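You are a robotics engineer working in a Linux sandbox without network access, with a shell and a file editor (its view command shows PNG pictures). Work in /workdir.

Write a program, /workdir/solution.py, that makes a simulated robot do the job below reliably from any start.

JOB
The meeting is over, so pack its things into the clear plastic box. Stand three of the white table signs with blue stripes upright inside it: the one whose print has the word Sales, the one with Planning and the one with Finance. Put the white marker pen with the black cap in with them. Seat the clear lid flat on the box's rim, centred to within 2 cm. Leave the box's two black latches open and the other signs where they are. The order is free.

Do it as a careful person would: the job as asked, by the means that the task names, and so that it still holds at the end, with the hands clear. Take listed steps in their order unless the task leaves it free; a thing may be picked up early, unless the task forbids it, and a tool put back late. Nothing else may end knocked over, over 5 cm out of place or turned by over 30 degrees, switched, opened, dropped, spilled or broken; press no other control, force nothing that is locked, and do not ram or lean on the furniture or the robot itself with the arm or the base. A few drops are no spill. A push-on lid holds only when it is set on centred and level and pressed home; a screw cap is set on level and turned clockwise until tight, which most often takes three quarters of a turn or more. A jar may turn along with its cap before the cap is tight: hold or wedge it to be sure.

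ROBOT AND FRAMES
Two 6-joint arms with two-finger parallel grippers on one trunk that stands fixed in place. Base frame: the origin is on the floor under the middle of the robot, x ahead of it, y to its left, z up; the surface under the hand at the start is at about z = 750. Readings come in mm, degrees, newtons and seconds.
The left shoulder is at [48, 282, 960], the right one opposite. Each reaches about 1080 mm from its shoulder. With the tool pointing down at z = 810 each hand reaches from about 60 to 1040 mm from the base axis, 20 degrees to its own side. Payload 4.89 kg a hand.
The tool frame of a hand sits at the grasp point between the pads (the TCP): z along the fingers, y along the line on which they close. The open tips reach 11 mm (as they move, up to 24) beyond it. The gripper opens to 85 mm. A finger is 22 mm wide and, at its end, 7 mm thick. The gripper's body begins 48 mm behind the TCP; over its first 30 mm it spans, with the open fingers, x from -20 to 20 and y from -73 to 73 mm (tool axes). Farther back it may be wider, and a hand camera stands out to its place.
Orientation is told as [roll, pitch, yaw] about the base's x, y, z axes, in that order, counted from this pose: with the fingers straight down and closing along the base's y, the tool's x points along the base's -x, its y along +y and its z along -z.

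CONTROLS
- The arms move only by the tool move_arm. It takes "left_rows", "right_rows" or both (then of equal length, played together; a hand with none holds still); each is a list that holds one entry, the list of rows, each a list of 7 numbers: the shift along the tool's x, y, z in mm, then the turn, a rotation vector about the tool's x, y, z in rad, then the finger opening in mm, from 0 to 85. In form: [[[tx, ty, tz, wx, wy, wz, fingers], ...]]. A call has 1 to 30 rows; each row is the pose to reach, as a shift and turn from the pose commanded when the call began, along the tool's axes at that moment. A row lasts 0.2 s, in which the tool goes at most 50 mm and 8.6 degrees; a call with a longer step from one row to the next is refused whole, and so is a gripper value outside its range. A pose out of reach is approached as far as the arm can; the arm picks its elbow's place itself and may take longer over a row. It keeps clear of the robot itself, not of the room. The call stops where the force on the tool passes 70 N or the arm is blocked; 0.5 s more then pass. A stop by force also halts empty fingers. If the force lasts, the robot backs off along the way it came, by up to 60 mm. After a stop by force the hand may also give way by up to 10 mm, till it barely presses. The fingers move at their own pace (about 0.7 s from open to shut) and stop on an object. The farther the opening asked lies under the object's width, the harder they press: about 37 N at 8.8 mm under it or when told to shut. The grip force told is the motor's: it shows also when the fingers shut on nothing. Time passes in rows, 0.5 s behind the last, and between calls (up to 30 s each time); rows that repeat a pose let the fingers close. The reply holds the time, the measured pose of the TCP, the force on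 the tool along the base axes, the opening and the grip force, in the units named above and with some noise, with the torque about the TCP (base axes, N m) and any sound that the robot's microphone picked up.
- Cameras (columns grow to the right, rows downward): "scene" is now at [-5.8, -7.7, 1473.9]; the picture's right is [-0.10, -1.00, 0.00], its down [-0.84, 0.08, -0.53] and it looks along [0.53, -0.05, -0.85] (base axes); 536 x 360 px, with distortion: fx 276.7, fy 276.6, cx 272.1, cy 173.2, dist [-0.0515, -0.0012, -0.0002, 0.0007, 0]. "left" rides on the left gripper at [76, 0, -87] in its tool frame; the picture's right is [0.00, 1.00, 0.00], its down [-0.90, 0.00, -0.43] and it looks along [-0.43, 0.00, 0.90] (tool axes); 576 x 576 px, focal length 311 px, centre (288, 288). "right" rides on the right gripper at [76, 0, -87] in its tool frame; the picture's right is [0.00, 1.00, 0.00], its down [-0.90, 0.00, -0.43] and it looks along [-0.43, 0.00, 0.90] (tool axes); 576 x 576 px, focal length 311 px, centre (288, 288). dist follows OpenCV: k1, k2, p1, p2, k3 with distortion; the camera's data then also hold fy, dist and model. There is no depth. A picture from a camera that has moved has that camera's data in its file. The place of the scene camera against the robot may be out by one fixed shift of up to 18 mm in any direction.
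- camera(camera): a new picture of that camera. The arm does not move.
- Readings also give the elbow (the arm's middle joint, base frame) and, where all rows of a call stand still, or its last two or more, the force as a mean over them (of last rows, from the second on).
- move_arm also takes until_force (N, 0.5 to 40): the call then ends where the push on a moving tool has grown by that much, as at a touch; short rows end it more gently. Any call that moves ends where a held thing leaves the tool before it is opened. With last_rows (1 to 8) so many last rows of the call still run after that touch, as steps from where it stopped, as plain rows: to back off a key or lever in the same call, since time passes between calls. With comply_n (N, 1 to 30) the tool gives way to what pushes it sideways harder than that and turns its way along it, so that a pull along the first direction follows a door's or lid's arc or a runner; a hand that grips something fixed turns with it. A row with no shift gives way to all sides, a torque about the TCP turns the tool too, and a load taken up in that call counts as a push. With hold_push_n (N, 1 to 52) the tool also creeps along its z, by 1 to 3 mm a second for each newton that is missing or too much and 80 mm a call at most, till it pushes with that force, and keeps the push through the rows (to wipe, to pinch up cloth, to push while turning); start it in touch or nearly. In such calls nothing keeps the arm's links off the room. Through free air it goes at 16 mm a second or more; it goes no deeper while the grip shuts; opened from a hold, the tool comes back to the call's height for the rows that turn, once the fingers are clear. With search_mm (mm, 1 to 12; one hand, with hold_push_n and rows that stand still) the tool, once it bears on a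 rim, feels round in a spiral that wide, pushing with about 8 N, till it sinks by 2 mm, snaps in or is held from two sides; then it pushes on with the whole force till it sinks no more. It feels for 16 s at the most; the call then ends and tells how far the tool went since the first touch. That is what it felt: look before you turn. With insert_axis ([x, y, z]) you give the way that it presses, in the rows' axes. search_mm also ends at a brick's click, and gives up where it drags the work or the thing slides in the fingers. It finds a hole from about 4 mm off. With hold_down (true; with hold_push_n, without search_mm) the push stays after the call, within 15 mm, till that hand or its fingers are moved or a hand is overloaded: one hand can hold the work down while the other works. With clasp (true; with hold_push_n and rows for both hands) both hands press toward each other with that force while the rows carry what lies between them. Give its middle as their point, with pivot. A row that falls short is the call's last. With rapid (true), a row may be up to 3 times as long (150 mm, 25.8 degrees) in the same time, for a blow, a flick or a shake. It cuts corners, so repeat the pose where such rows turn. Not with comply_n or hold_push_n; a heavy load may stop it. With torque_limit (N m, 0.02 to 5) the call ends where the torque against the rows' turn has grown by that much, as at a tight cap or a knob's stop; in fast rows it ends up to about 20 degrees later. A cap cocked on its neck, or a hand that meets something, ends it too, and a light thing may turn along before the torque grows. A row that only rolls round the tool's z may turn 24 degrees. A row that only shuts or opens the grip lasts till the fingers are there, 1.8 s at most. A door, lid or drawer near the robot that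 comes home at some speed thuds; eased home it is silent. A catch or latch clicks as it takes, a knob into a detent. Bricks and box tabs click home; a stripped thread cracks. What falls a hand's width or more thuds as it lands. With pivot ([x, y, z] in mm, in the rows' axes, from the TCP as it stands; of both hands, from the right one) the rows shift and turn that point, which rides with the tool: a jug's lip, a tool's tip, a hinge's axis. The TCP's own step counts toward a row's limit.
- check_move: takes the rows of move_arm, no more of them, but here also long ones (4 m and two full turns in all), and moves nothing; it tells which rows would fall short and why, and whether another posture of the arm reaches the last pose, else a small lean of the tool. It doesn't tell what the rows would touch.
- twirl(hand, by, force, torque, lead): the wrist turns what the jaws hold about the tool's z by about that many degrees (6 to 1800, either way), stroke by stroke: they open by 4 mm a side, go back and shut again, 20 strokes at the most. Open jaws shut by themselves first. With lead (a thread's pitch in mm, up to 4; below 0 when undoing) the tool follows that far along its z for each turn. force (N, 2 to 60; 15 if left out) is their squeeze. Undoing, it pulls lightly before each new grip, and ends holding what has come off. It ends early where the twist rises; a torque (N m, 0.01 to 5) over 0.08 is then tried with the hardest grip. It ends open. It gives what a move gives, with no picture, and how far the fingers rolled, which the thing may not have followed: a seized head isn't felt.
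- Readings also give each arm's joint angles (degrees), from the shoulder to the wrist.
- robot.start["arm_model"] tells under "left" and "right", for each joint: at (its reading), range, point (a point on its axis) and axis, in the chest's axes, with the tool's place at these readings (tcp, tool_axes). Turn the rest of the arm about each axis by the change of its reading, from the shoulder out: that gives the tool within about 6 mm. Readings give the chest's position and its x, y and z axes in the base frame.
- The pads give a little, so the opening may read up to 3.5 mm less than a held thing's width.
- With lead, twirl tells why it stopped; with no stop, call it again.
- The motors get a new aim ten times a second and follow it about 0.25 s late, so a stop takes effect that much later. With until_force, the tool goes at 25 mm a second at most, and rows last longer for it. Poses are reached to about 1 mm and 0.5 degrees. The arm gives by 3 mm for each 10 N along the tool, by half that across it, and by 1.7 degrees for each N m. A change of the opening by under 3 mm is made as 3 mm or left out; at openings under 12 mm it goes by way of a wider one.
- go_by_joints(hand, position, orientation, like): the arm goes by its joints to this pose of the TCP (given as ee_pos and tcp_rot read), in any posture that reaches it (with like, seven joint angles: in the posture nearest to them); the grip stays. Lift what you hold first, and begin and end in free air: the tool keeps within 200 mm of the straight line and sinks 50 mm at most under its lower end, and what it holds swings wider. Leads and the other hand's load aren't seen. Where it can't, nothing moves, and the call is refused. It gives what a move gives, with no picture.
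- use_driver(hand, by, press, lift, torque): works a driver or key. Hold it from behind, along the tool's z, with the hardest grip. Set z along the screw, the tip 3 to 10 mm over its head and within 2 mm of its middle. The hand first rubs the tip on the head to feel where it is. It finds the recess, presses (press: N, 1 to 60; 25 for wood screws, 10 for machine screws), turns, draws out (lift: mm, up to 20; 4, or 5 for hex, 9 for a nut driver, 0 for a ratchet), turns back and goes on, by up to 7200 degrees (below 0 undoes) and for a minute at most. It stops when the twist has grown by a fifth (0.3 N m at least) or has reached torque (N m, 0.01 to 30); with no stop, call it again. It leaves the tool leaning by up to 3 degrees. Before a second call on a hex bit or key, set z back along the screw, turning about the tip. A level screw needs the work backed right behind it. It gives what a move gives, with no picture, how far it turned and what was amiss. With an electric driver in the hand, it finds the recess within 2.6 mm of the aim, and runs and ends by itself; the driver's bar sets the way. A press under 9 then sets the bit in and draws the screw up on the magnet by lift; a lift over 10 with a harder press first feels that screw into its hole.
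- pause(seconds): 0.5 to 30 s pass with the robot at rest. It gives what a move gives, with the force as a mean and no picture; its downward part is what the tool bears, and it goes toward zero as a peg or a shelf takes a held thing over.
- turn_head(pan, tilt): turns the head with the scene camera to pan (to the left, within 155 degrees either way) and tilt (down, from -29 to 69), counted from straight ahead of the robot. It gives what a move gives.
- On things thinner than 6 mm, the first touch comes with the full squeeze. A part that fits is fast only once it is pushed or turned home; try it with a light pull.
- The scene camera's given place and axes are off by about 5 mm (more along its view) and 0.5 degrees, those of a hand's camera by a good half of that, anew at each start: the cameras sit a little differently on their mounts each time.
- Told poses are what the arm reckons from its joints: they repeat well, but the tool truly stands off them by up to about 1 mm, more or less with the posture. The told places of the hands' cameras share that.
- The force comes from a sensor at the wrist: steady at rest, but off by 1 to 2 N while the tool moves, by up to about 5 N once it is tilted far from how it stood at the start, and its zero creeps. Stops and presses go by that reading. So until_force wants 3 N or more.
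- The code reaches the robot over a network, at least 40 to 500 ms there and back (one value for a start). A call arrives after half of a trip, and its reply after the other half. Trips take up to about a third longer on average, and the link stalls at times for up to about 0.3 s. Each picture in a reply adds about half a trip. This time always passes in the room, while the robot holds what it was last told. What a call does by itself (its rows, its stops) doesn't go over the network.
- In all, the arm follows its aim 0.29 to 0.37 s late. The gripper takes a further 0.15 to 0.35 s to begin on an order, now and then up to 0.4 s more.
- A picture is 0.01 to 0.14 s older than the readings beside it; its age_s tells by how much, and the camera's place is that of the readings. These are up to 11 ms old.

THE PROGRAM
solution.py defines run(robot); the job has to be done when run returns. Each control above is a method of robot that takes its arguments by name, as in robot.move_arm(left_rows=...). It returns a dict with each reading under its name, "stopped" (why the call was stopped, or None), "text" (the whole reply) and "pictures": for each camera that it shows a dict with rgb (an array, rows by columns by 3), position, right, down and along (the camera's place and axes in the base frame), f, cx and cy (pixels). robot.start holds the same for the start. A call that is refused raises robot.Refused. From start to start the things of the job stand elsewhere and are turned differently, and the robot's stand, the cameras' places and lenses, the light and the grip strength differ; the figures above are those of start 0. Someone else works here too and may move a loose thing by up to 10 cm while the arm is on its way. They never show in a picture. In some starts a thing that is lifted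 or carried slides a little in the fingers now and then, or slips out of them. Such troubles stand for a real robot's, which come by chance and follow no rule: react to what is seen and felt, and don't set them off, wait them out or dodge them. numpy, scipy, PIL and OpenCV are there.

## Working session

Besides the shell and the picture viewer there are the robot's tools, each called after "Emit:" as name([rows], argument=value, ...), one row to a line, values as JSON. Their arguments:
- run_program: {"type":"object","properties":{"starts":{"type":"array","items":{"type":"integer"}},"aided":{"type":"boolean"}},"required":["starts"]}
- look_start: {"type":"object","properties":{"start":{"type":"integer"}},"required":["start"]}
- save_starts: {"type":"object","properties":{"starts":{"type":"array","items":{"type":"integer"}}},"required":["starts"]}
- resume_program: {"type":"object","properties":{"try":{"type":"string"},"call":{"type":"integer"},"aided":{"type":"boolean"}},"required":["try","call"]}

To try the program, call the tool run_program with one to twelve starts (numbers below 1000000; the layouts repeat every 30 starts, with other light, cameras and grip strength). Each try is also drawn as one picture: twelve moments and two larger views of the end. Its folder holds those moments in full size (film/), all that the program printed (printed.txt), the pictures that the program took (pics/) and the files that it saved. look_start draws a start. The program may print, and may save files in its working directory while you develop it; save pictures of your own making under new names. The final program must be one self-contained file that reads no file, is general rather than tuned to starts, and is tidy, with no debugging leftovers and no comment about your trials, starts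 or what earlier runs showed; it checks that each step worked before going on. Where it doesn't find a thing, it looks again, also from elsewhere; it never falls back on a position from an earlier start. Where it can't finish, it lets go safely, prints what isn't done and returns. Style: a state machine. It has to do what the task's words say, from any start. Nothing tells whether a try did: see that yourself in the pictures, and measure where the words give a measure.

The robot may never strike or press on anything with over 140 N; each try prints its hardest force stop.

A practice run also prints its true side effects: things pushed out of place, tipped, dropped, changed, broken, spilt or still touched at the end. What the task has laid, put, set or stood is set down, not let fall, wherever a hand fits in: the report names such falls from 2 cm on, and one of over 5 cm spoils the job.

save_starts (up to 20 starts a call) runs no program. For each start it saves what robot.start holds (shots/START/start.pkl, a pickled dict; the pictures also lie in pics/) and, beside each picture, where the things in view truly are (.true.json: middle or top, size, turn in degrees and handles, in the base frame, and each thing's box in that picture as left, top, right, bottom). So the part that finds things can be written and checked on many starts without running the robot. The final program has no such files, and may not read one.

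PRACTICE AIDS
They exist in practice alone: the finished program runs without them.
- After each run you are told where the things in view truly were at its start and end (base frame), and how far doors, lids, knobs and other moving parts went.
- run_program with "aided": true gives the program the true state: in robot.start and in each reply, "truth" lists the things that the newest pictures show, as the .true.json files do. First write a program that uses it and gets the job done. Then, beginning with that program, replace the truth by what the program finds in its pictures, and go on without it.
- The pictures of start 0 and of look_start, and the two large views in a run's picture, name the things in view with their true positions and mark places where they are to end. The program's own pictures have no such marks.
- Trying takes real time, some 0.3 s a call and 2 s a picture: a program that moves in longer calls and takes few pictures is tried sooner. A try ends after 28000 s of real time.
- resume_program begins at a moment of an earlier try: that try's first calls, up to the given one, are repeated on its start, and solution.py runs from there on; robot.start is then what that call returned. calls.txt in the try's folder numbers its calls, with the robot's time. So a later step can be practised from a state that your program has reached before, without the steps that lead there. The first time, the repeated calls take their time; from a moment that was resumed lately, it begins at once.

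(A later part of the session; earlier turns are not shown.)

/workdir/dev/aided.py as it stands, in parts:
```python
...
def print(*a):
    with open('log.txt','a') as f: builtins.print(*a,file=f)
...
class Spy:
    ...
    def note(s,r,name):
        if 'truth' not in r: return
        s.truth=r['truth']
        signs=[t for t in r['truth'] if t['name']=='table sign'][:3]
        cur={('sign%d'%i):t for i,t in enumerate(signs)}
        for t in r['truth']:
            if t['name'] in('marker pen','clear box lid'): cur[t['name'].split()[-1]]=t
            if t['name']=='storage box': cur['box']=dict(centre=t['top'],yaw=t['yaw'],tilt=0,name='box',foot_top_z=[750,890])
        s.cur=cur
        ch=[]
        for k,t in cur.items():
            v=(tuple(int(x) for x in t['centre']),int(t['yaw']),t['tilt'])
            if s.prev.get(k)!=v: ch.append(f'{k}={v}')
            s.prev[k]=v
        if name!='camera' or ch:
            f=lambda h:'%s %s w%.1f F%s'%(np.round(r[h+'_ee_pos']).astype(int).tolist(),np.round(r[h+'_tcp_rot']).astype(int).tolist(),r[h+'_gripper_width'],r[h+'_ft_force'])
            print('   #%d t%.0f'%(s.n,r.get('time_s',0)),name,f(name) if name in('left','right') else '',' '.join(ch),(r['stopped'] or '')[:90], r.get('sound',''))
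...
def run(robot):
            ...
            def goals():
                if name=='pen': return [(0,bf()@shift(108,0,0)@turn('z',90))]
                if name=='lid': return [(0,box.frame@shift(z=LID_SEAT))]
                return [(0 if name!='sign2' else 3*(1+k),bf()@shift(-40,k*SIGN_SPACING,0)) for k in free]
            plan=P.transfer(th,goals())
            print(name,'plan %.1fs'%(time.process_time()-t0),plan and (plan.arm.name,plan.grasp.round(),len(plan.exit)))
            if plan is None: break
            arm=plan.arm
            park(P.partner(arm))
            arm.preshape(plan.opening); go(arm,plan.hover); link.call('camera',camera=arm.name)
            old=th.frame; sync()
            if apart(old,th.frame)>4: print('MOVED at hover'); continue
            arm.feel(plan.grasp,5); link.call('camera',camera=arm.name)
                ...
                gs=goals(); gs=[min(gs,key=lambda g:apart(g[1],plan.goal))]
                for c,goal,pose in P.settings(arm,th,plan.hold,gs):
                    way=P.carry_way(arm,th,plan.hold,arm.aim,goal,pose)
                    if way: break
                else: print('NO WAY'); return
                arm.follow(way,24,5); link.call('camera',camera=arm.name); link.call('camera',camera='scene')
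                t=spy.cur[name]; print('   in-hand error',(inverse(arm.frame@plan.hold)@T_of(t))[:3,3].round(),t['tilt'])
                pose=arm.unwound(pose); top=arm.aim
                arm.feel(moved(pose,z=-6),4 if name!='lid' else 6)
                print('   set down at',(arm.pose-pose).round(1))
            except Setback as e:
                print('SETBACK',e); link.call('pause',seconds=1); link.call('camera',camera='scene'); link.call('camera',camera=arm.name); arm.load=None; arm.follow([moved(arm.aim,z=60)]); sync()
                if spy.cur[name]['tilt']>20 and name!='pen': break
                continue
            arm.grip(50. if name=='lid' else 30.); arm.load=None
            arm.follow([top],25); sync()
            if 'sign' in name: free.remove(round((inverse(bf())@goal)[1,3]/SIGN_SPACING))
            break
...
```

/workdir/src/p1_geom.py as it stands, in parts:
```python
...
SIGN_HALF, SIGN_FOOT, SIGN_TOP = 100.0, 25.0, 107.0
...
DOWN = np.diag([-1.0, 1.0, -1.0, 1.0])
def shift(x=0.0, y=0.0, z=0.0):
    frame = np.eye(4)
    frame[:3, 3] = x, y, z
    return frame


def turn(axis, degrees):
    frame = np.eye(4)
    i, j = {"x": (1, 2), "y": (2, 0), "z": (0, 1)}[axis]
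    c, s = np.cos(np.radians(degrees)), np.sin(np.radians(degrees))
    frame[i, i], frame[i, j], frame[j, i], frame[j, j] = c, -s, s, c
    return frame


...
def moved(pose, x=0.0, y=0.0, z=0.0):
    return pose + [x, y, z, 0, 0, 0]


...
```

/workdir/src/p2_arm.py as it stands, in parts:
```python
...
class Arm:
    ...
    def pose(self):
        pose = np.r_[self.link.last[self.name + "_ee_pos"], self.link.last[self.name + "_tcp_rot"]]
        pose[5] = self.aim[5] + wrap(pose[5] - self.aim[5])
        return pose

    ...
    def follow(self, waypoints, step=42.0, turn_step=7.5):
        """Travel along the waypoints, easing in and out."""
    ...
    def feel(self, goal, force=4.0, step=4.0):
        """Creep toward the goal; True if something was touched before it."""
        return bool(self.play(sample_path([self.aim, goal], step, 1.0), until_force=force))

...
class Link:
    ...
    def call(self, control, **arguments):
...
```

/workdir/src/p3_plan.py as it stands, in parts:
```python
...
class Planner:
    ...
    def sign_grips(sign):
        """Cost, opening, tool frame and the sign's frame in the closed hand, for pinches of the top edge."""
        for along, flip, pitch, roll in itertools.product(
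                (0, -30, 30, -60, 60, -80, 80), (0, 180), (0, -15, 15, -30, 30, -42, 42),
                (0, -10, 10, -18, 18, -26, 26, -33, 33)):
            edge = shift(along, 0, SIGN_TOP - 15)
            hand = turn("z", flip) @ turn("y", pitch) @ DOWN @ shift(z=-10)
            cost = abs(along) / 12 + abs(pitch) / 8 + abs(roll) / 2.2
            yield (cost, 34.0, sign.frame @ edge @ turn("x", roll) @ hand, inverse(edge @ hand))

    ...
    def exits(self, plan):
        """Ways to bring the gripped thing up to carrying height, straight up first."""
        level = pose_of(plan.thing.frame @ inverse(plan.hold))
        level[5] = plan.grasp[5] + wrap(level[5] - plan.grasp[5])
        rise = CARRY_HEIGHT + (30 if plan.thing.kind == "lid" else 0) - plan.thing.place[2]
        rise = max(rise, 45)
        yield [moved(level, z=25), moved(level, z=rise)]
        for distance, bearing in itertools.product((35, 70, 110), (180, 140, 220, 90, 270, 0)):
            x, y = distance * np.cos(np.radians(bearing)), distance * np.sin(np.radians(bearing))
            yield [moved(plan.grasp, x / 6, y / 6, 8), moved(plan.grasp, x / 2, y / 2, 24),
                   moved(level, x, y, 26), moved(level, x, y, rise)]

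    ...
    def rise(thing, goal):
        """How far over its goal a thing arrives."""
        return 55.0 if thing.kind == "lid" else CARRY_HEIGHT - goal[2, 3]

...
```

Emit:
run_program(starts=[0,1,3,4,5,6], aided=true)

```text
start 0: the program ran to its end; ended at 213 s after 79 calls; force stops 0; side effects: none; picture: runs/010_start0/film.png
truly, at the start (base frame, mm): table sign middle [823.0, -175.0, 804.0], turned 85.0 degrees; storage box top [665.0, 264.0, 754.0], turned -93.0 degrees; table sign middle [562.0, -517.0, 804.0], turned 40.0 degrees; table sign middle [386.0, 32.0, 804.0], turned 167.0 degrees; marker pen middle [558.0, 530.0, 759.0], turned -90.0 degrees; clear box lid middle [530.0, -210.0, 758.0], turned 8.0 degrees; rim of the clear storage box top [665.0, 264.0, 881.0], turned -93.0 degrees; clear storage box middle [665.0, 264.0, 822.0], turned -93.0 degrees; right latch of the clear box middle [653.0, 56.0, 860.0], turned to 158.0 degrees (shut 0.0, open 158.0); left latch of the clear box middle [677.0, 472.0, 860.0], turned to 158.0 degrees (shut 0.0, open 158.0)
truly, at the end (base frame, mm): table sign middle [600.0, 228.0, 808.0], turned -93.0 degrees; storage box top [665.0, 264.0, 754.0], turned -93.0 degrees; table sign middle [663.0, 226.0, 808.0], turned 87.0 degrees; table sign middle [727.0, 221.0, 808.0], turned -93.0 degrees; marker pen middle [662.0, 374.0, 764.0], turned 87.0 degrees; clear box lid middle [667.0, 262.0, 889.0], turned 87.0 degrees; rim of the clear storage box top [665.0, 264.0, 881.0], turned -93.0 degrees; left latch of the clear box middle [677.0, 472.0, 860.0], turned to 158.0 degrees (shut 0.0, open 158.0)
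truly, parts that move: right latch of the clear box turns from 0 (shut) to 158 (open) degrees: 158 at the start, 158 to 158 on the way, 158 at the end; left latch of the clear box turns from 0 (shut) to 158 (open) degrees: 158 at the start, 158 to 158 on the way, 158 at the end; right cable flap turns from 0 (shut) to 100 (open) degrees: -0 at the start, -0 to -0 on the way, -0 at the end; earbud case lid turns from 0 (shut) to 100 (open) degrees: -0 at the start, -0 to -0 on the way, -0 at the end; canister flap turns from 0 (shut) to 130 (open) degrees: -0 at the start, -0 to -0 on the way, -0 at the end; right pedestal top drawer slides from 0 (shut) to 360 (open) mm: 0 at the start, 0 to 0 on the way, 0 at the end; drawer key turns from 0 (shut) to 90 (open) degrees: 90 at the start, 90 to 90 on the way, 90 at the end
END {'sign0': ([-39.0, 63.0, 0.0], 0), 'sign1': ([-38.0, 0.0, 0.0], 0), 'sign2': ([-40.0, -64.0, 0.0], 0), 'pen': ([110.0, 18.0, 0.0], 90), 'lid': ([-2.0, -2.0, 127.0], 0)}

start 1: the program ran to its end; ended at 233 s after 93 calls; force stops 0; side effects: none; picture: runs/010_start1/film.png
truly, at the start (base frame, mm): table sign middle [799.0, -302.0, 804.0], turned -78.0 degrees; storage box top [607.0, 217.0, 754.0], turned 78.0 degrees; table sign middle [446.0, -672.0, 804.0], turned 142.0 degrees; table sign middle [303.0, 143.0, 804.0], turned 118.0 degrees; marker pen middle [508.0, 480.0, 759.0], turned -90.0 degrees; clear box lid middle [522.0, -382.0, 758.0], turned 8.0 degrees; rim of the clear storage box top [607.0, 217.0, 881.0], turned 78.0 degrees; clear storage box middle [607.0, 217.0, 822.0], turned 78.0 degrees; left latch of the clear box middle [565.0, 13.0, 860.0], turned to 158.0 degrees (shut 0.0,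 open 158.0); right latch of the clear box middle [649.0, 421.0, 860.0], turned to 158.0 degrees (shut 0.0, open 158.0); power bank middle [846.0, -441.0, 917.0], turned -133.0 degrees; earbud case lid middle [795.0, -512.0, 937.0], turned to -0.0 degrees (shut 0.0, open 100.0); black marker pen cap middle [561.0, 480.0, 760.0], turned -90.0 degrees; earbud case middle [795.0, -512.0, 916.0], turned -70.0 degrees
truly, at the end (base frame, mm): table sign middle [597.0, 177.0, 808.0], turned 78.0 degrees; storage box top [606.0, 218.0, 754.0], turned 78.0 degrees; table sign middle [533.0, 193.0, 808.0], turned 78.0 degrees; table sign middle [657.0, 166.0, 808.0], turned 77.0 degrees; marker pen middle [637.0, 319.0, 764.0], turned 77.0 degrees; clear box lid middle [608.0, 217.0, 896.0], turned 78.0 degrees; rim of the clear storage box top [606.0, 218.0, 881.0], turned 78.0 degrees; right latch of the clear box middle [649.0, 421.0, 860.0], turned to 158.0 degrees (shut 0.0, open 158.0); earbud case lid middle [795.0, -512.0, 937.0], turned to -0.0 degrees (shut 0.0, open 100.0)
truly, parts that move: left latch of the clear box turns from 0 (shut) to 158 (open) degrees: 158 at the start, 158 to 158 on the way, 158 at the end; right latch of the clear box turns from 0 (shut) to 158 (open) degrees: 158 at the start, 158 to 158 on the way, 158 at the end; earbud case lid turns from 0 (shut) to 100 (open) degrees: -0 at the start, -0 to -0 on the way, -0 at the end; right cable flap turns from 0 (shut) to 100 (open) degrees: -0 at the start, -0 to -0 on the way, -0 at the end; canister flap turns from 0 (shut) to 130 (open) degrees: -0 at the start, -0 to -0 on the way, -0 at the end; right pedestal top drawer slides from 0 (shut) to 360 (open) mm: 0 at the start, 0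 to 0 on the way, 0 at the end
END {'sign0': ([-42.0, 0.0, 0.0], 0), 'sign1': ([-40.0, 66.0, 0.0], 0), 'sign2': ([-40.0, -61.0, 0.0], 0), 'pen': ([105.0, -0.0, -3.0], 90), 'lid': ([-1.0, -2.0, 127.0], 3)}

start 3: the program ran to its end; ended at 261 s after 91 calls; force stops 0; side effects: none; picture: runs/010_start3/film.png
truly, at the start (base frame, mm): table sign middle [734.0, -251.0, 804.0], turned -78.0 degrees; storage box top [594.0, 249.0, 754.0], turned -87.0 degrees; table sign middle [441.0, -571.0, 804.0], turned -26.0 degrees; table sign middle [307.0, 420.0, 804.0], turned -94.0 degrees; marker pen middle [458.0, 530.0, 759.0], turned -90.0 degrees; clear box lid middle [413.0, -182.0, 758.0], turned 8.0 degrees; rim of the clear storage box top [594.0, 249.0, 881.0], turned -87.0 degrees; clear storage box middle [594.0, 249.0, 822.0], turned -87.0 degrees; left latch of the clear box middle [583.0, 457.0, 860.0], turned to 158.0 degrees (shut 0.0, open 158.0); right latch of the clear box middle [605.0, 41.0, 860.0], turned to 158.0 degrees (shut 0.0, open 158.0); black marker pen cap middle [511.0, 530.0, 760.0], turned -90.0 degrees
truly, at the end (base frame, mm): table sign middle [597.0, 209.0, 808.0], turned 93.0 degrees; storage box top [594.0, 249.0, 754.0], turned -87.0 degrees; table sign middle [533.0, 202.0, 808.0], turned 93.0 degrees; table sign middle [660.0, 212.0, 808.0], turned 93.0 degrees; marker pen middle [579.0, 356.0, 764.0], turned -87.0 degrees; clear box lid middle [596.0, 248.0, 889.0], turned 93.0 degrees; rim of the clear storage box top [594.0, 249.0, 881.0], turned -87.0 degrees; left latch of the clear box middle [583.0, 457.0, 860.0], turned to 158.0 degrees (shut 0.0, open 158.0); earbud case lid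 middle [745.0, -462.0, 937.0], turned to -0.0 degrees (shut 0.0, open 100.0); earbud case middle [745.0, -462.0, 916.0], turned -70.0 degrees; table sign middle [600.0, 700.0, 804.0], turned -76.0 degrees
truly, parts that move: left latch of the clear box turns from 0 (shut) to 158 (open) degrees: 158 at the start, 158 to 158 on the way, 158 at the end; right latch of the clear box turns from 0 (shut) to 158 (open) degrees: 158 at the start, 158 to 158 on the way, 158 at the end; earbud case lid turns from 0 (shut) to 100 (open) degrees: -0 at the start, -0 to -0 on the way, -0 at the end; right cable flap turns from 0 (shut) to 100 (open) degrees: -0 at the start, -0 to -0 on the way, -0 at the end; canister flap turns from 0 (shut) to 130 (open) degrees: -0 at the start, -0 to -0 on the way, -0 at the end; right pedestal top drawer slides from 0 (shut) to 360 (open) mm: 0 at the start, 0 to 0 on the way, 0 at the end
END {'sign0': ([-40.0, -1.0, 0.0], 0), 'sign1': ([-44.0, 63.0, 0.0], 0), 'sign2': ([-40.0, -64.0, 0.0], 0), 'pen': ([108.0, 0.0, -2.0], 90), 'lid': ([-1.0, -2.0, 127.0], 0)}

start 4: the program ran to its end; ended at 222 s after 81 calls; force stops 0; side effects: none; picture: runs/010_start4/film.png
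truly, at the start (base frame, mm): table sign middle [689.0, -299.0, 804.0], turned -97.0 degrees; storage box top [537.0, 161.0, 754.0], turned 109.0 degrees; table sign middle [482.0, -612.0, 804.0], turned -136.0 degrees; table sign middle [261.0, 202.0, 804.0], turned 77.0 degrees; marker pen middle [458.0, 430.0, 759.0], turned -90.0 degrees; clear box lid middle [402.0, -275.0, 758.0], turned 8.0 degrees; rim of the clear storage box top [537.0, 161.0, 881.0], turned 109.0 degrees; left latch of the clear box middle [604.0, -36.0, 860.0], turned to 158.0 degrees (shut 0.0, open 158.0); right latch of the clear box middle [470.0, 358.0, 860.0], turned to 158.0 degrees (shut 0.0, open 158.0); clear storage box middle [537.0, 161.0, 822.0], turned 109.0 degrees
truly, at the end (base frame, mm): table sign middle [550.0, 126.0, 808.0], turned 109.0 degrees; storage box top [537.0, 161.0, 754.0], turned 109.0 degrees; table sign middle [482.0, -612.0, 804.0], turned -136.0 degrees; table sign middle [490.0, 101.0, 808.0], turned -71.0 degrees; marker pen middle [510.0, 269.0, 764.0], turned -71.0 degrees; clear box lid middle [537.0, 163.0, 889.0], turned 109.0 degrees; rim of the clear storage box top [537.0, 161.0, 881.0], turned 109.0 degrees; right latch of the clear box middle [470.0, 358.0, 860.0], turned to 158.0 degrees (shut 0.0, open 158.0); earbud case lid middle [746.0, -561.0, 937.0], turned to -0.0 degrees (shut 0.0, open 100.0); earbud case middle [746.0, -561.0, 916.0], turned -70.0 degrees; table sign middle [600.0, 600.0, 804.0], turned -76.0 degrees
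truly, parts that move: left latch of the clear box turns from 0 (shut) to 158 (open) degrees: 158 at the start, 158 to 158 on the way, 158 at the end; right latch of the clear box turns from 0 (shut) to 158 (open) degrees: 158 at the start, 158 to 158 on the way, 158 at the end; earbud case lid turns from 0 (shut) to 100 (open) degrees: -0 at the start, -0 to -0 on the way, -0 at the end; right cable flap turns from 0 (shut) to 100 (open) degrees: -0 at the start, -0 to -0 on the way, -0 at the end; canister flap turns from 0 (shut) to 130 (open) degrees: -0 at the start, -0 to -0 on the way, -0 at the end
END {'sign0': ([-37.0, -1.0, 0.0], 0), 'sign1': ([-713.0, 304.0, -4.0], 0), 'sign2': ([-41.0, 64.0, 0.0], 0), 'pen': ([111.0, -19.0, -2.0], 90), 'lid': ([2.0, -1.0, 127.0], 0)}

start 5: the program ran to its end; ended at 212 s after 80 calls; force stops 0; side effects: none; picture: runs/010_start5/film.png
truly, at the start (base frame, mm): table sign middle [689.0, -400.0, 804.0], turned -88.0 degrees; storage box top [519.0, 171.0, 754.0], turned -89.0 degrees; table sign middle [522.0, -560.0, 804.0], turned 161.0 degrees; table sign middle [260.0, 169.0, 804.0], turned -71.0 degrees; marker pen middle [458.0, 480.0, 759.0], turned -90.0 degrees; clear box lid middle [415.0, -245.0, 758.0], turned 8.0 degrees; rim of the clear storage box top [519.0, 171.0, 881.0], turned -89.0 degrees; clear storage box middle [519.0, 171.0, 822.0], turned -89.0 degrees; right latch of the clear box middle [521.0, -37.0, 860.0], turned to 158.0 degrees (shut 0.0, open 158.0); left latch of the clear box middle [517.0, 379.0, 860.0], turned to 158.0 degrees (shut 0.0, open 158.0)
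truly, at the end (base frame, mm): table sign middle [517.0, 130.0, 808.0], turned -89.0 degrees; storage box top [520.0, 172.0, 754.0], turned -89.0 degrees; table sign middle [456.0, 130.0, 808.0], turned 91.0 degrees; table sign middle [584.0, 131.0, 808.0], turned 91.0 degrees; marker pen middle [509.0, 282.0, 764.0], turned -89.0 degrees; clear box lid middle [516.0, 172.0, 896.0], turned -89.0 degrees; rim of the clear storage box top [520.0, 172.0, 881.0], turned -89.0 degrees; left latch of the clear box middle [517.0, 380.0, 860.0], turned to 158.0 degrees (shut 0.0, open 158.0); earbud case lid middle [745.0, -512.0, 937.0], turned to -0.0 degrees (shut 0.0, open 100.0); table sign middle [600.0, 650.0, 804.0], turned -76.0 degrees; earbud case middle [745.0, -512.0, 916.0], turned -70.0 degrees
truly, parts that move: right latch of the clear box turns from 0 (shut) to 158 (open) degrees: 158 at the start, 158 to 158 on the way, 158 at the end; left latch of the clear box turns from 0 (shut) to 158 (open) degrees: 158 at the start, 158 to 158 on the way, 158 at the end; earbud case lid turns from 0 (shut) to 100 (open) degrees: -0 at the start, -0 to -0 on the way, -0 at the end; right cable flap turns from 0 (shut) to 100 (open) degrees: -0 at the start, -0 to -0 on the way, -0 at the end; canister flap turns from 0 (shut) to 130 (open) degrees: -0 at the start, -0 to -0 on the way, -0 at the end; right pedestal top drawer slides from 0 (shut) to 360 (open) mm: 0 at the start, 0 to 0 on the way, 0 at the end
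END {'sign0': ([-42.0, 4.0, 0.0], 0), 'sign1': ([-41.0, 65.0, 0.0], 0), 'sign2': ([-42.0, -63.0, 0.0], 0), 'pen': ([110.0, 0.0, 0.0], 90), 'lid': ([0.0, 4.0, 127.0], 3)}

start 6: the program ran to its end; ended at 202 s after 80 calls; force stops 0; side effects: sign was pushed out of place; picture: runs/010_start6/film.png
truly, at the start (base frame, mm): table sign middle [776.0, -338.0, 804.0], turned -108.0 degrees; storage box top [628.0, 130.0, 754.0], turned -96.0 degrees; table sign middle [330.0, -632.0, 804.0], turned 142.0 degrees; table sign middle [335.0, 204.0, 804.0], turned 170.0 degrees; marker pen middle [508.0, 430.0, 759.0], turned -90.0 degrees; clear box lid middle [480.0, -310.0, 758.0], turned 8.0 degrees; rim of the clear storage box top [628.0, 130.0, 881.0], turned -96.0 degrees; right latch of the clear box middle [606.0, -77.0, 860.0], turned to 158.0 degrees (shut 0.0, open 158.0); clear storage box middle [628.0, 130.0, 822.0], turned -96.0 degrees; power bank middle [846.0, -491.0, 917.0], turned -133.0 degrees; earbud case lid middle [795.0, -562.0, 937.0], turned to -0.0 degrees (shut 0.0, open 100.0); left latch of the clear box middle [651.0, 337.0, 860.0], turned to 158.0 degrees (shut 0.0, open 158.0)
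truly, at the end (base frame, mm): table sign middle [623.0, 90.0, 808.0], turned -96.0 degrees; storage box top [628.0, 130.0, 754.0], turned -96.0 degrees; table sign middle [560.0, 100.0, 808.0], turned 84.0 degrees; table sign middle [335.0, 204.0, 804.0], turned 170.0 degrees; marker pen middle [630.0, 241.0, 764.0], turned 84.0 degrees; clear box lid middle [629.0, 130.0, 889.0], turned 84.0 degrees; rim of the clear storage box top [628.0, 130.0, 881.0], turned -96.0 degrees; left latch of the clear box middle [650.0, 337.0, 860.0], turned to 158.0 degrees (shut 0.0, open 158.0); earbud case lid middle [795.0, -562.0, 937.0], turned to -0.0 degrees (shut 0.0, open 100.0)
truly, parts that move: right latch of the clear box turns from 0 (shut) to 158 (open) degrees: 158 at the start, 158 to 158 on the way, 158 at the end; earbud case lid turns from 0 (shut) to 100 (open) degrees: -0 at the start, -0 to -0 on the way, -0 at the end; left latch of the clear box turns from 0 (shut) to 158 (open) degrees: 158 at the start, 158 to 158 on the way, 158 at the end; right cable flap turns from 0 (shut) to 100 (open) degrees: -0 at the start, -0 to -0 on the way, -0 at the end; canister flap turns from 0 (shut) to 130 (open) degrees: -0 at the start, -0 to -0 on the way, -0 at the end; right pedestal top drawer slides from 0 (shut) to 360 (open) mm: 0 at the start, 0 to 0 on the way, 0 at the end
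END {'sign0': ([-40.0, 1.0, 0.0], 0), 'sign1': ([-37.0, 64.0, 0.0], 0), 'sign2': ([43.0, 299.0, -4.0], 0), 'pen': ([111.0, 19.0, 0.0], 90), 'lid': ([0.0, -1.0, 127.0], 0)}
```

```bash
cd /workdir && for s in 1 3 4 6; do echo == $s; grep -v "^   #" runs/010_start$s/log.txt | cut -c1-170; done; echo; tail -22 runs/010_start1/log.txt | cut -c1-200
```

```text
== 1
pen plan 0.5s ('left', array([494., 480., 777.,   0.,  15., 180.]), 4)
   in-hand error [-0.  4. -3.] 91
   set down at [-0.2  0.4  2.4  0.1 -0.1  0.1]
sign2 plan 0.3s ('left', array([303., 143., 852.,   0.,  -0., 118.]), 2)
   in-hand error [-0. -1. -7.] 0
   set down at [0.3 0.  7.  0.1 0.1 0.2]
sign0 plan 0.4s ('right', array([ 782., -244.,  851.,   26.,   -0.,  -78.]), 4)
   in-hand error [-1.  0. -1.] 0
   set down at [ 0.1 -0.4  1.6 -0.1  0.   0. ]
sign1 plan 0.3s ('left', array([661., 165., 856.,   0.,  -0.,  78.]), 2)
SETBACK the left arm stopped on its way: stopped in row 7 (left hand): the held thing left the tool; the commanded pose is now the measured one
sign1 plan 0.2s ('right', array([ 446., -672.,  852.,    0.,   -0., -218.]), 2)
   in-hand error [  0.   1. -14.] 1
   set down at [-1.8  0.4 13.7 -0.3 -0.1  0.2]
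lid plan 0.0s ('right', array([ 503., -246.,  781.,    0.,   -0.,    8.]), 2)
   in-hand error [  1.   1. -50.] 9
   set down at [-0.1  0.3 19.6 -0.6  0.1 -0.1]
== 3
pen plan 0.3s ('left', array([467., 530., 775.,   0.,  -0.,   0.]), 2)
      EXTRA {'heard': 'thud'}
SETBACK the left arm stopped on its way: stopped in row 12 (left hand): the held thing left the tool; the commanded pose is now the measured one
pen plan 0.3s ('left', array([465., 542., 772.,   0.,  -0.,  -4.]), 2)
   in-hand error [-1. -4. -1.] 90
   set down at [ 0.5  0.5  2.5  0.1 -0.2 -0. ]
sign2 plan 0.3s ('left', array([307., 420., 852.,   0.,  -0., -94.]), 2)
   in-hand error [-0. -0. -4.] 0
   set down at [ 0.1 -0.   4.2  0.3  0.1 -0.1]
sign0 plan 0.3s ('right', array([ 725., -222.,  852.,   18.,   -0.,  -78.]), 4)
   in-hand error [-1. -1. -0.] 0
   set down at [ 0.6  0.5 -0.4  0.  -0.2 -0.2]
sign1 plan 0.2s ('right', array([ 441., -571.,  852.,    0.,   -0.,  -26.]), 2)
   in-hand error [-3. -1. -6.] 0
   set down at [-0.4 -0.1  9.9 -0.1  0.3  0.4]
lid plan 0.1s ('right', array([394., -46., 781.,   0.,  -0.,   8.]), 2)
   in-hand error [ -0.  -1. -36.] 7
   set down at [ 0.7  0.4 16.5 -1.  -0.1 -0.3]
== 4
pen plan 0.2s ('left', array([467., 438., 781., -19.,  -0.,  -0.]), 2)
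   in-hand error [-5.  6. -1.] 90
   set down at [ 0.7 -0.   0.5 -0.2  0.1  0.2]
sign2 plan 0.3s ('left', array([261., 202., 852.,   0.,  -0.,  77.]), 2)
   in-hand error [ 0. -0. -1.] 0
   set down at [-0.5  0.2  0.4  0.2  0.4 -0.2]
sign0 plan 0.3s ('right', array([ 689., -299.,  852.,    0.,   -0.,  -97.]), 2)
   in-hand error [ 1. -0. -2.] 0
   set down at [-0.1  0.6  1.2 -0.2 -0.3 -0.3]
sign1 plan 0.4s ('left', array([610., 143., 856.,   0.,  -0., -71.]), 2)
   in-hand error [ 674. -239. -165.] 0
   set down at [ 0.4 -1.   1.1 -0.1 -0.1 -0.1]
lid plan 0.1s ('right', array([ 383., -139.,  781.,    0.,   -0.,    8.]), 2)
   in-hand error [  0.  -1. -21.] 4
   set down at [-1.9  0.3  3.5 -1.   0.1  0.2]
== 6
pen plan 0.2s ('left', array([517., 430., 775.,   0.,  -0.,   0.]), 2)
   in-hand error [-18.  -2.  -0.] 90
   set down at [-0.3  0.1  2.5 -0.2 -0.1 -0.1]
sign2 plan 0.4s ('left', array([650., 600., 852.,   0.,  -0., -76.]), 4)
   in-hand error [ 3. -1. -2.] 0
   set down at [ 0.3 -0.6  1.6  0.   0.2  0.2]
sign0 plan 0.2s ('right', array([ 765., -366.,  852.,   10.,   -0., -108.]), 4)
   in-hand error [-1. -0.  1.] 0
   set down at [-0.2 -0.4 -1.   0.   0.  -0.2]
sign1 plan 0.2s ('right', array([ 330., -632.,  852.,    0.,   -0., -218.]), 2)
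   in-hand error [ 3.  0. -0.] 0
   set down at [0.5 0.4 0.2 0.  0.  0.1]
lid plan 0.1s ('right', array([ 461., -174.,  781.,    0.,   -0.,    8.]), 2)
   in-hand error [ -0.   0. -41.] 8
   set down at [-0.6  0.1  3.9 -0.1 -0.1  0. ]

   #69 t184 right [532, 181, 1017] [0, 0, 74] w4.0 F[-0.2, -0.3, -1.8] sign1=((532, 181, 956), 74, 1)  
   #70 t185 right [533, 191, 1017] [0, 0, 78] w4.0 F[-0.2, -0.2, -1.7] sign1=((533, 191, 956), 78, 1)  
   in-hand error [  0.   1. -14.] 1
   #73 t192 right [534, 192, 899] [0, 0, 78] w4.0 F[0.2, -0.1, -1.8] sign1=((534, 192, 838), 78, 1)  
   #74 t194 right [534, 192, 870] [0, 0, 78] w4.0 F[-0.1, 0.2, -0.7] sign1=((534, 192, 808), 78, 0) stopped in row 10 (right hand): the force on the tool changed by as much as was asked; the 
   set down at [-1.8  0.4 13.7 -0.3 -0.1  0.2]
   #75 t196 right [534, 191, 869] [0, 0, 78] w30.0 F[0.0, -0.1, -0.2]   
   #76 t198 right [536, 191, 1020] [0, 0, 78] w30.0 F[-0.1, -0.2, -0.3]   
lid plan 0.0s ('right', array([ 503., -246.,  781.,    0.,   -0.,    8.]), 2)
   #77 t200 left [400, 560, 1150] [0, 0, 0] w0.0 F[0.1, -0.6, 0.0]   
   #78 t203 right [502, -246, 893] [0, 0, 8] w50.0 F[0.2, -0.6, 0.1]   
   #80 t210 right [502, -247, 783] [0, 0, 8] w50.0 F[0.1, 0.1, 0.1]   
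   #82 t211 right [502, -247, 783] [0, 0, 8] w28.3 F[-0.3, -0.1, 0.3] lid=((522, -384, 758), 8, 0)  
   #83 t214 right [503, -245, 980] [0, 0, 8] w26.9 F[-0.1, 0.0, -2.3] lid=((523, -381, 929), 8, 10)  
   #85 t220 right [472, 245, 965] [0, 1, 78] w26.9 F[2.2, -1.5, -2.0] sign0=((597, 177, 808), 78, 0) sign1=((533, 193, 808), 78, 0) sign2=((657, 166, 808), 77, 0) box=((606, 218, 754), 78, 0) pen=((63
   in-hand error [  1.   1. -50.] 9
   #88 t223 right [472, 246, 931] [-1, 0, 78] w26.9 F[0.2, 0.1, 1.2] lid=((608, 217, 896), 78, 3) stopped in row 12 (right hand): the force on the tool changed by as much as was asked; the 
   set down at [-0.1  0.3 19.6 -0.6  0.1 -0.1]
   #89 t225 right [472, 245, 931] [0, 0, 78] w50.0 F[0.1, 0.1, -0.4]   
   #90 t227 right [472, 245, 966] [1, 0, 78] w50.0 F[0.0, 0.2, -0.2]   
   #91 t228 left [400, 560, 1150] [0, 0, 0] w0.0 F[0.0, -0.7, 0.1]   
   #92 t233 right [404, -560, 1151] [0, 1, 0] w50.0 F[0.3, 0.3, -0.9]   
```

```bash
cd /workdir && python3 - <<'E'
s=open('dev/aided.py').read()
s=s.replace("""        signs=[t for t in r['truth'] if t['name']=='table sign'][:3]
        cur={('sign%d'%i):t for i,t in enumerate(signs)}
""","""        signs=[t for t in r['truth'] if t['name']=='table sign']
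        if name=='start': cur={('sign%d'%i):t for i,t in enumerate(signs[:3])}
        else:
            cur=dict(s.cur); pairs=sorted((np.linalg.norm(np.array(t['centre'])-cur['sign%d'%i]['centre']),i,j) for i in range(3) for j,t in enumerate(signs) if not(t['centre'][1]>560 and t['centre'][0]>560 and t['centre'][2]<810))
            ui,uj=set(),set()
            for d,i,j in pairs:
                if i in ui or j in uj: continue
                ui.add(i); uj.add(j); cur['sign%d'%i]=signs[j]
""")
s=s.replace("""                arm.feel(moved(pose,z=-6),4 if name!='lid' else 6)
""","""                if name=='lid':
                    far=np.r_[goal[:2,3]-pose[:2],0]; far/=np.linalg.norm(far); side=np.cross([0,0,1],far)
                    at=lambda f,s,z: moved(pose,*(f*far+s*side+[0,0,z]))
                    arm.follow([at(5,0,70)],10); link.call('pause',seconds=.5); print('   torque',link.last[arm.name+'_torque'])
                    arm.feel(at(5,0,18),6); link.call('pause',seconds=.5); print('   torque',link.last[arm.name+'_torque'])
                    for w in ((5,6,18),(5,-6,18),(5,0,18),(-5,0,18),(-2,0,18)): arm.feel(at(*w),8,3)
                    link.call('pause',seconds=.5); print('   torque',link.last[arm.name+'_torque'])
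                    arm.feel(at(-2,0,-6),6)
                else: arm.feel(moved(pose,z=-6),4)
""")
open('dev/aided.py','w').write(s)
s=open('src/p3_plan.py').read()
s=s.replace('return 55.0 if thing.kind == "lid"','return 110.0 if thing.kind == "lid"').replace('(30 if thing.kind','(90 if thing.kind').replace('(30 if plan.thing.kind == "lid"','(85 if plan.thing.kind == "lid"')
s=s.replace("""            edge = shift(along, 0, SIGN_TOP - 15)
            hand = turn("z", flip) @ turn("y", pitch) @ DOWN @ shift(z=-10)
""","""            edge = shift(along, 0, SIGN_TOP - 15)
            hand = turn("z", flip) @ turn("y", pitch) @ DOWN @ shift(z=-10 if roll else 0)
""")
open('src/p3_plan.py','w').write(s)
E
cat src/p1_geom.py src/p2_arm.py src/p3_plan.py dev/aided.py > solution.py
```

```text
(no output)
```

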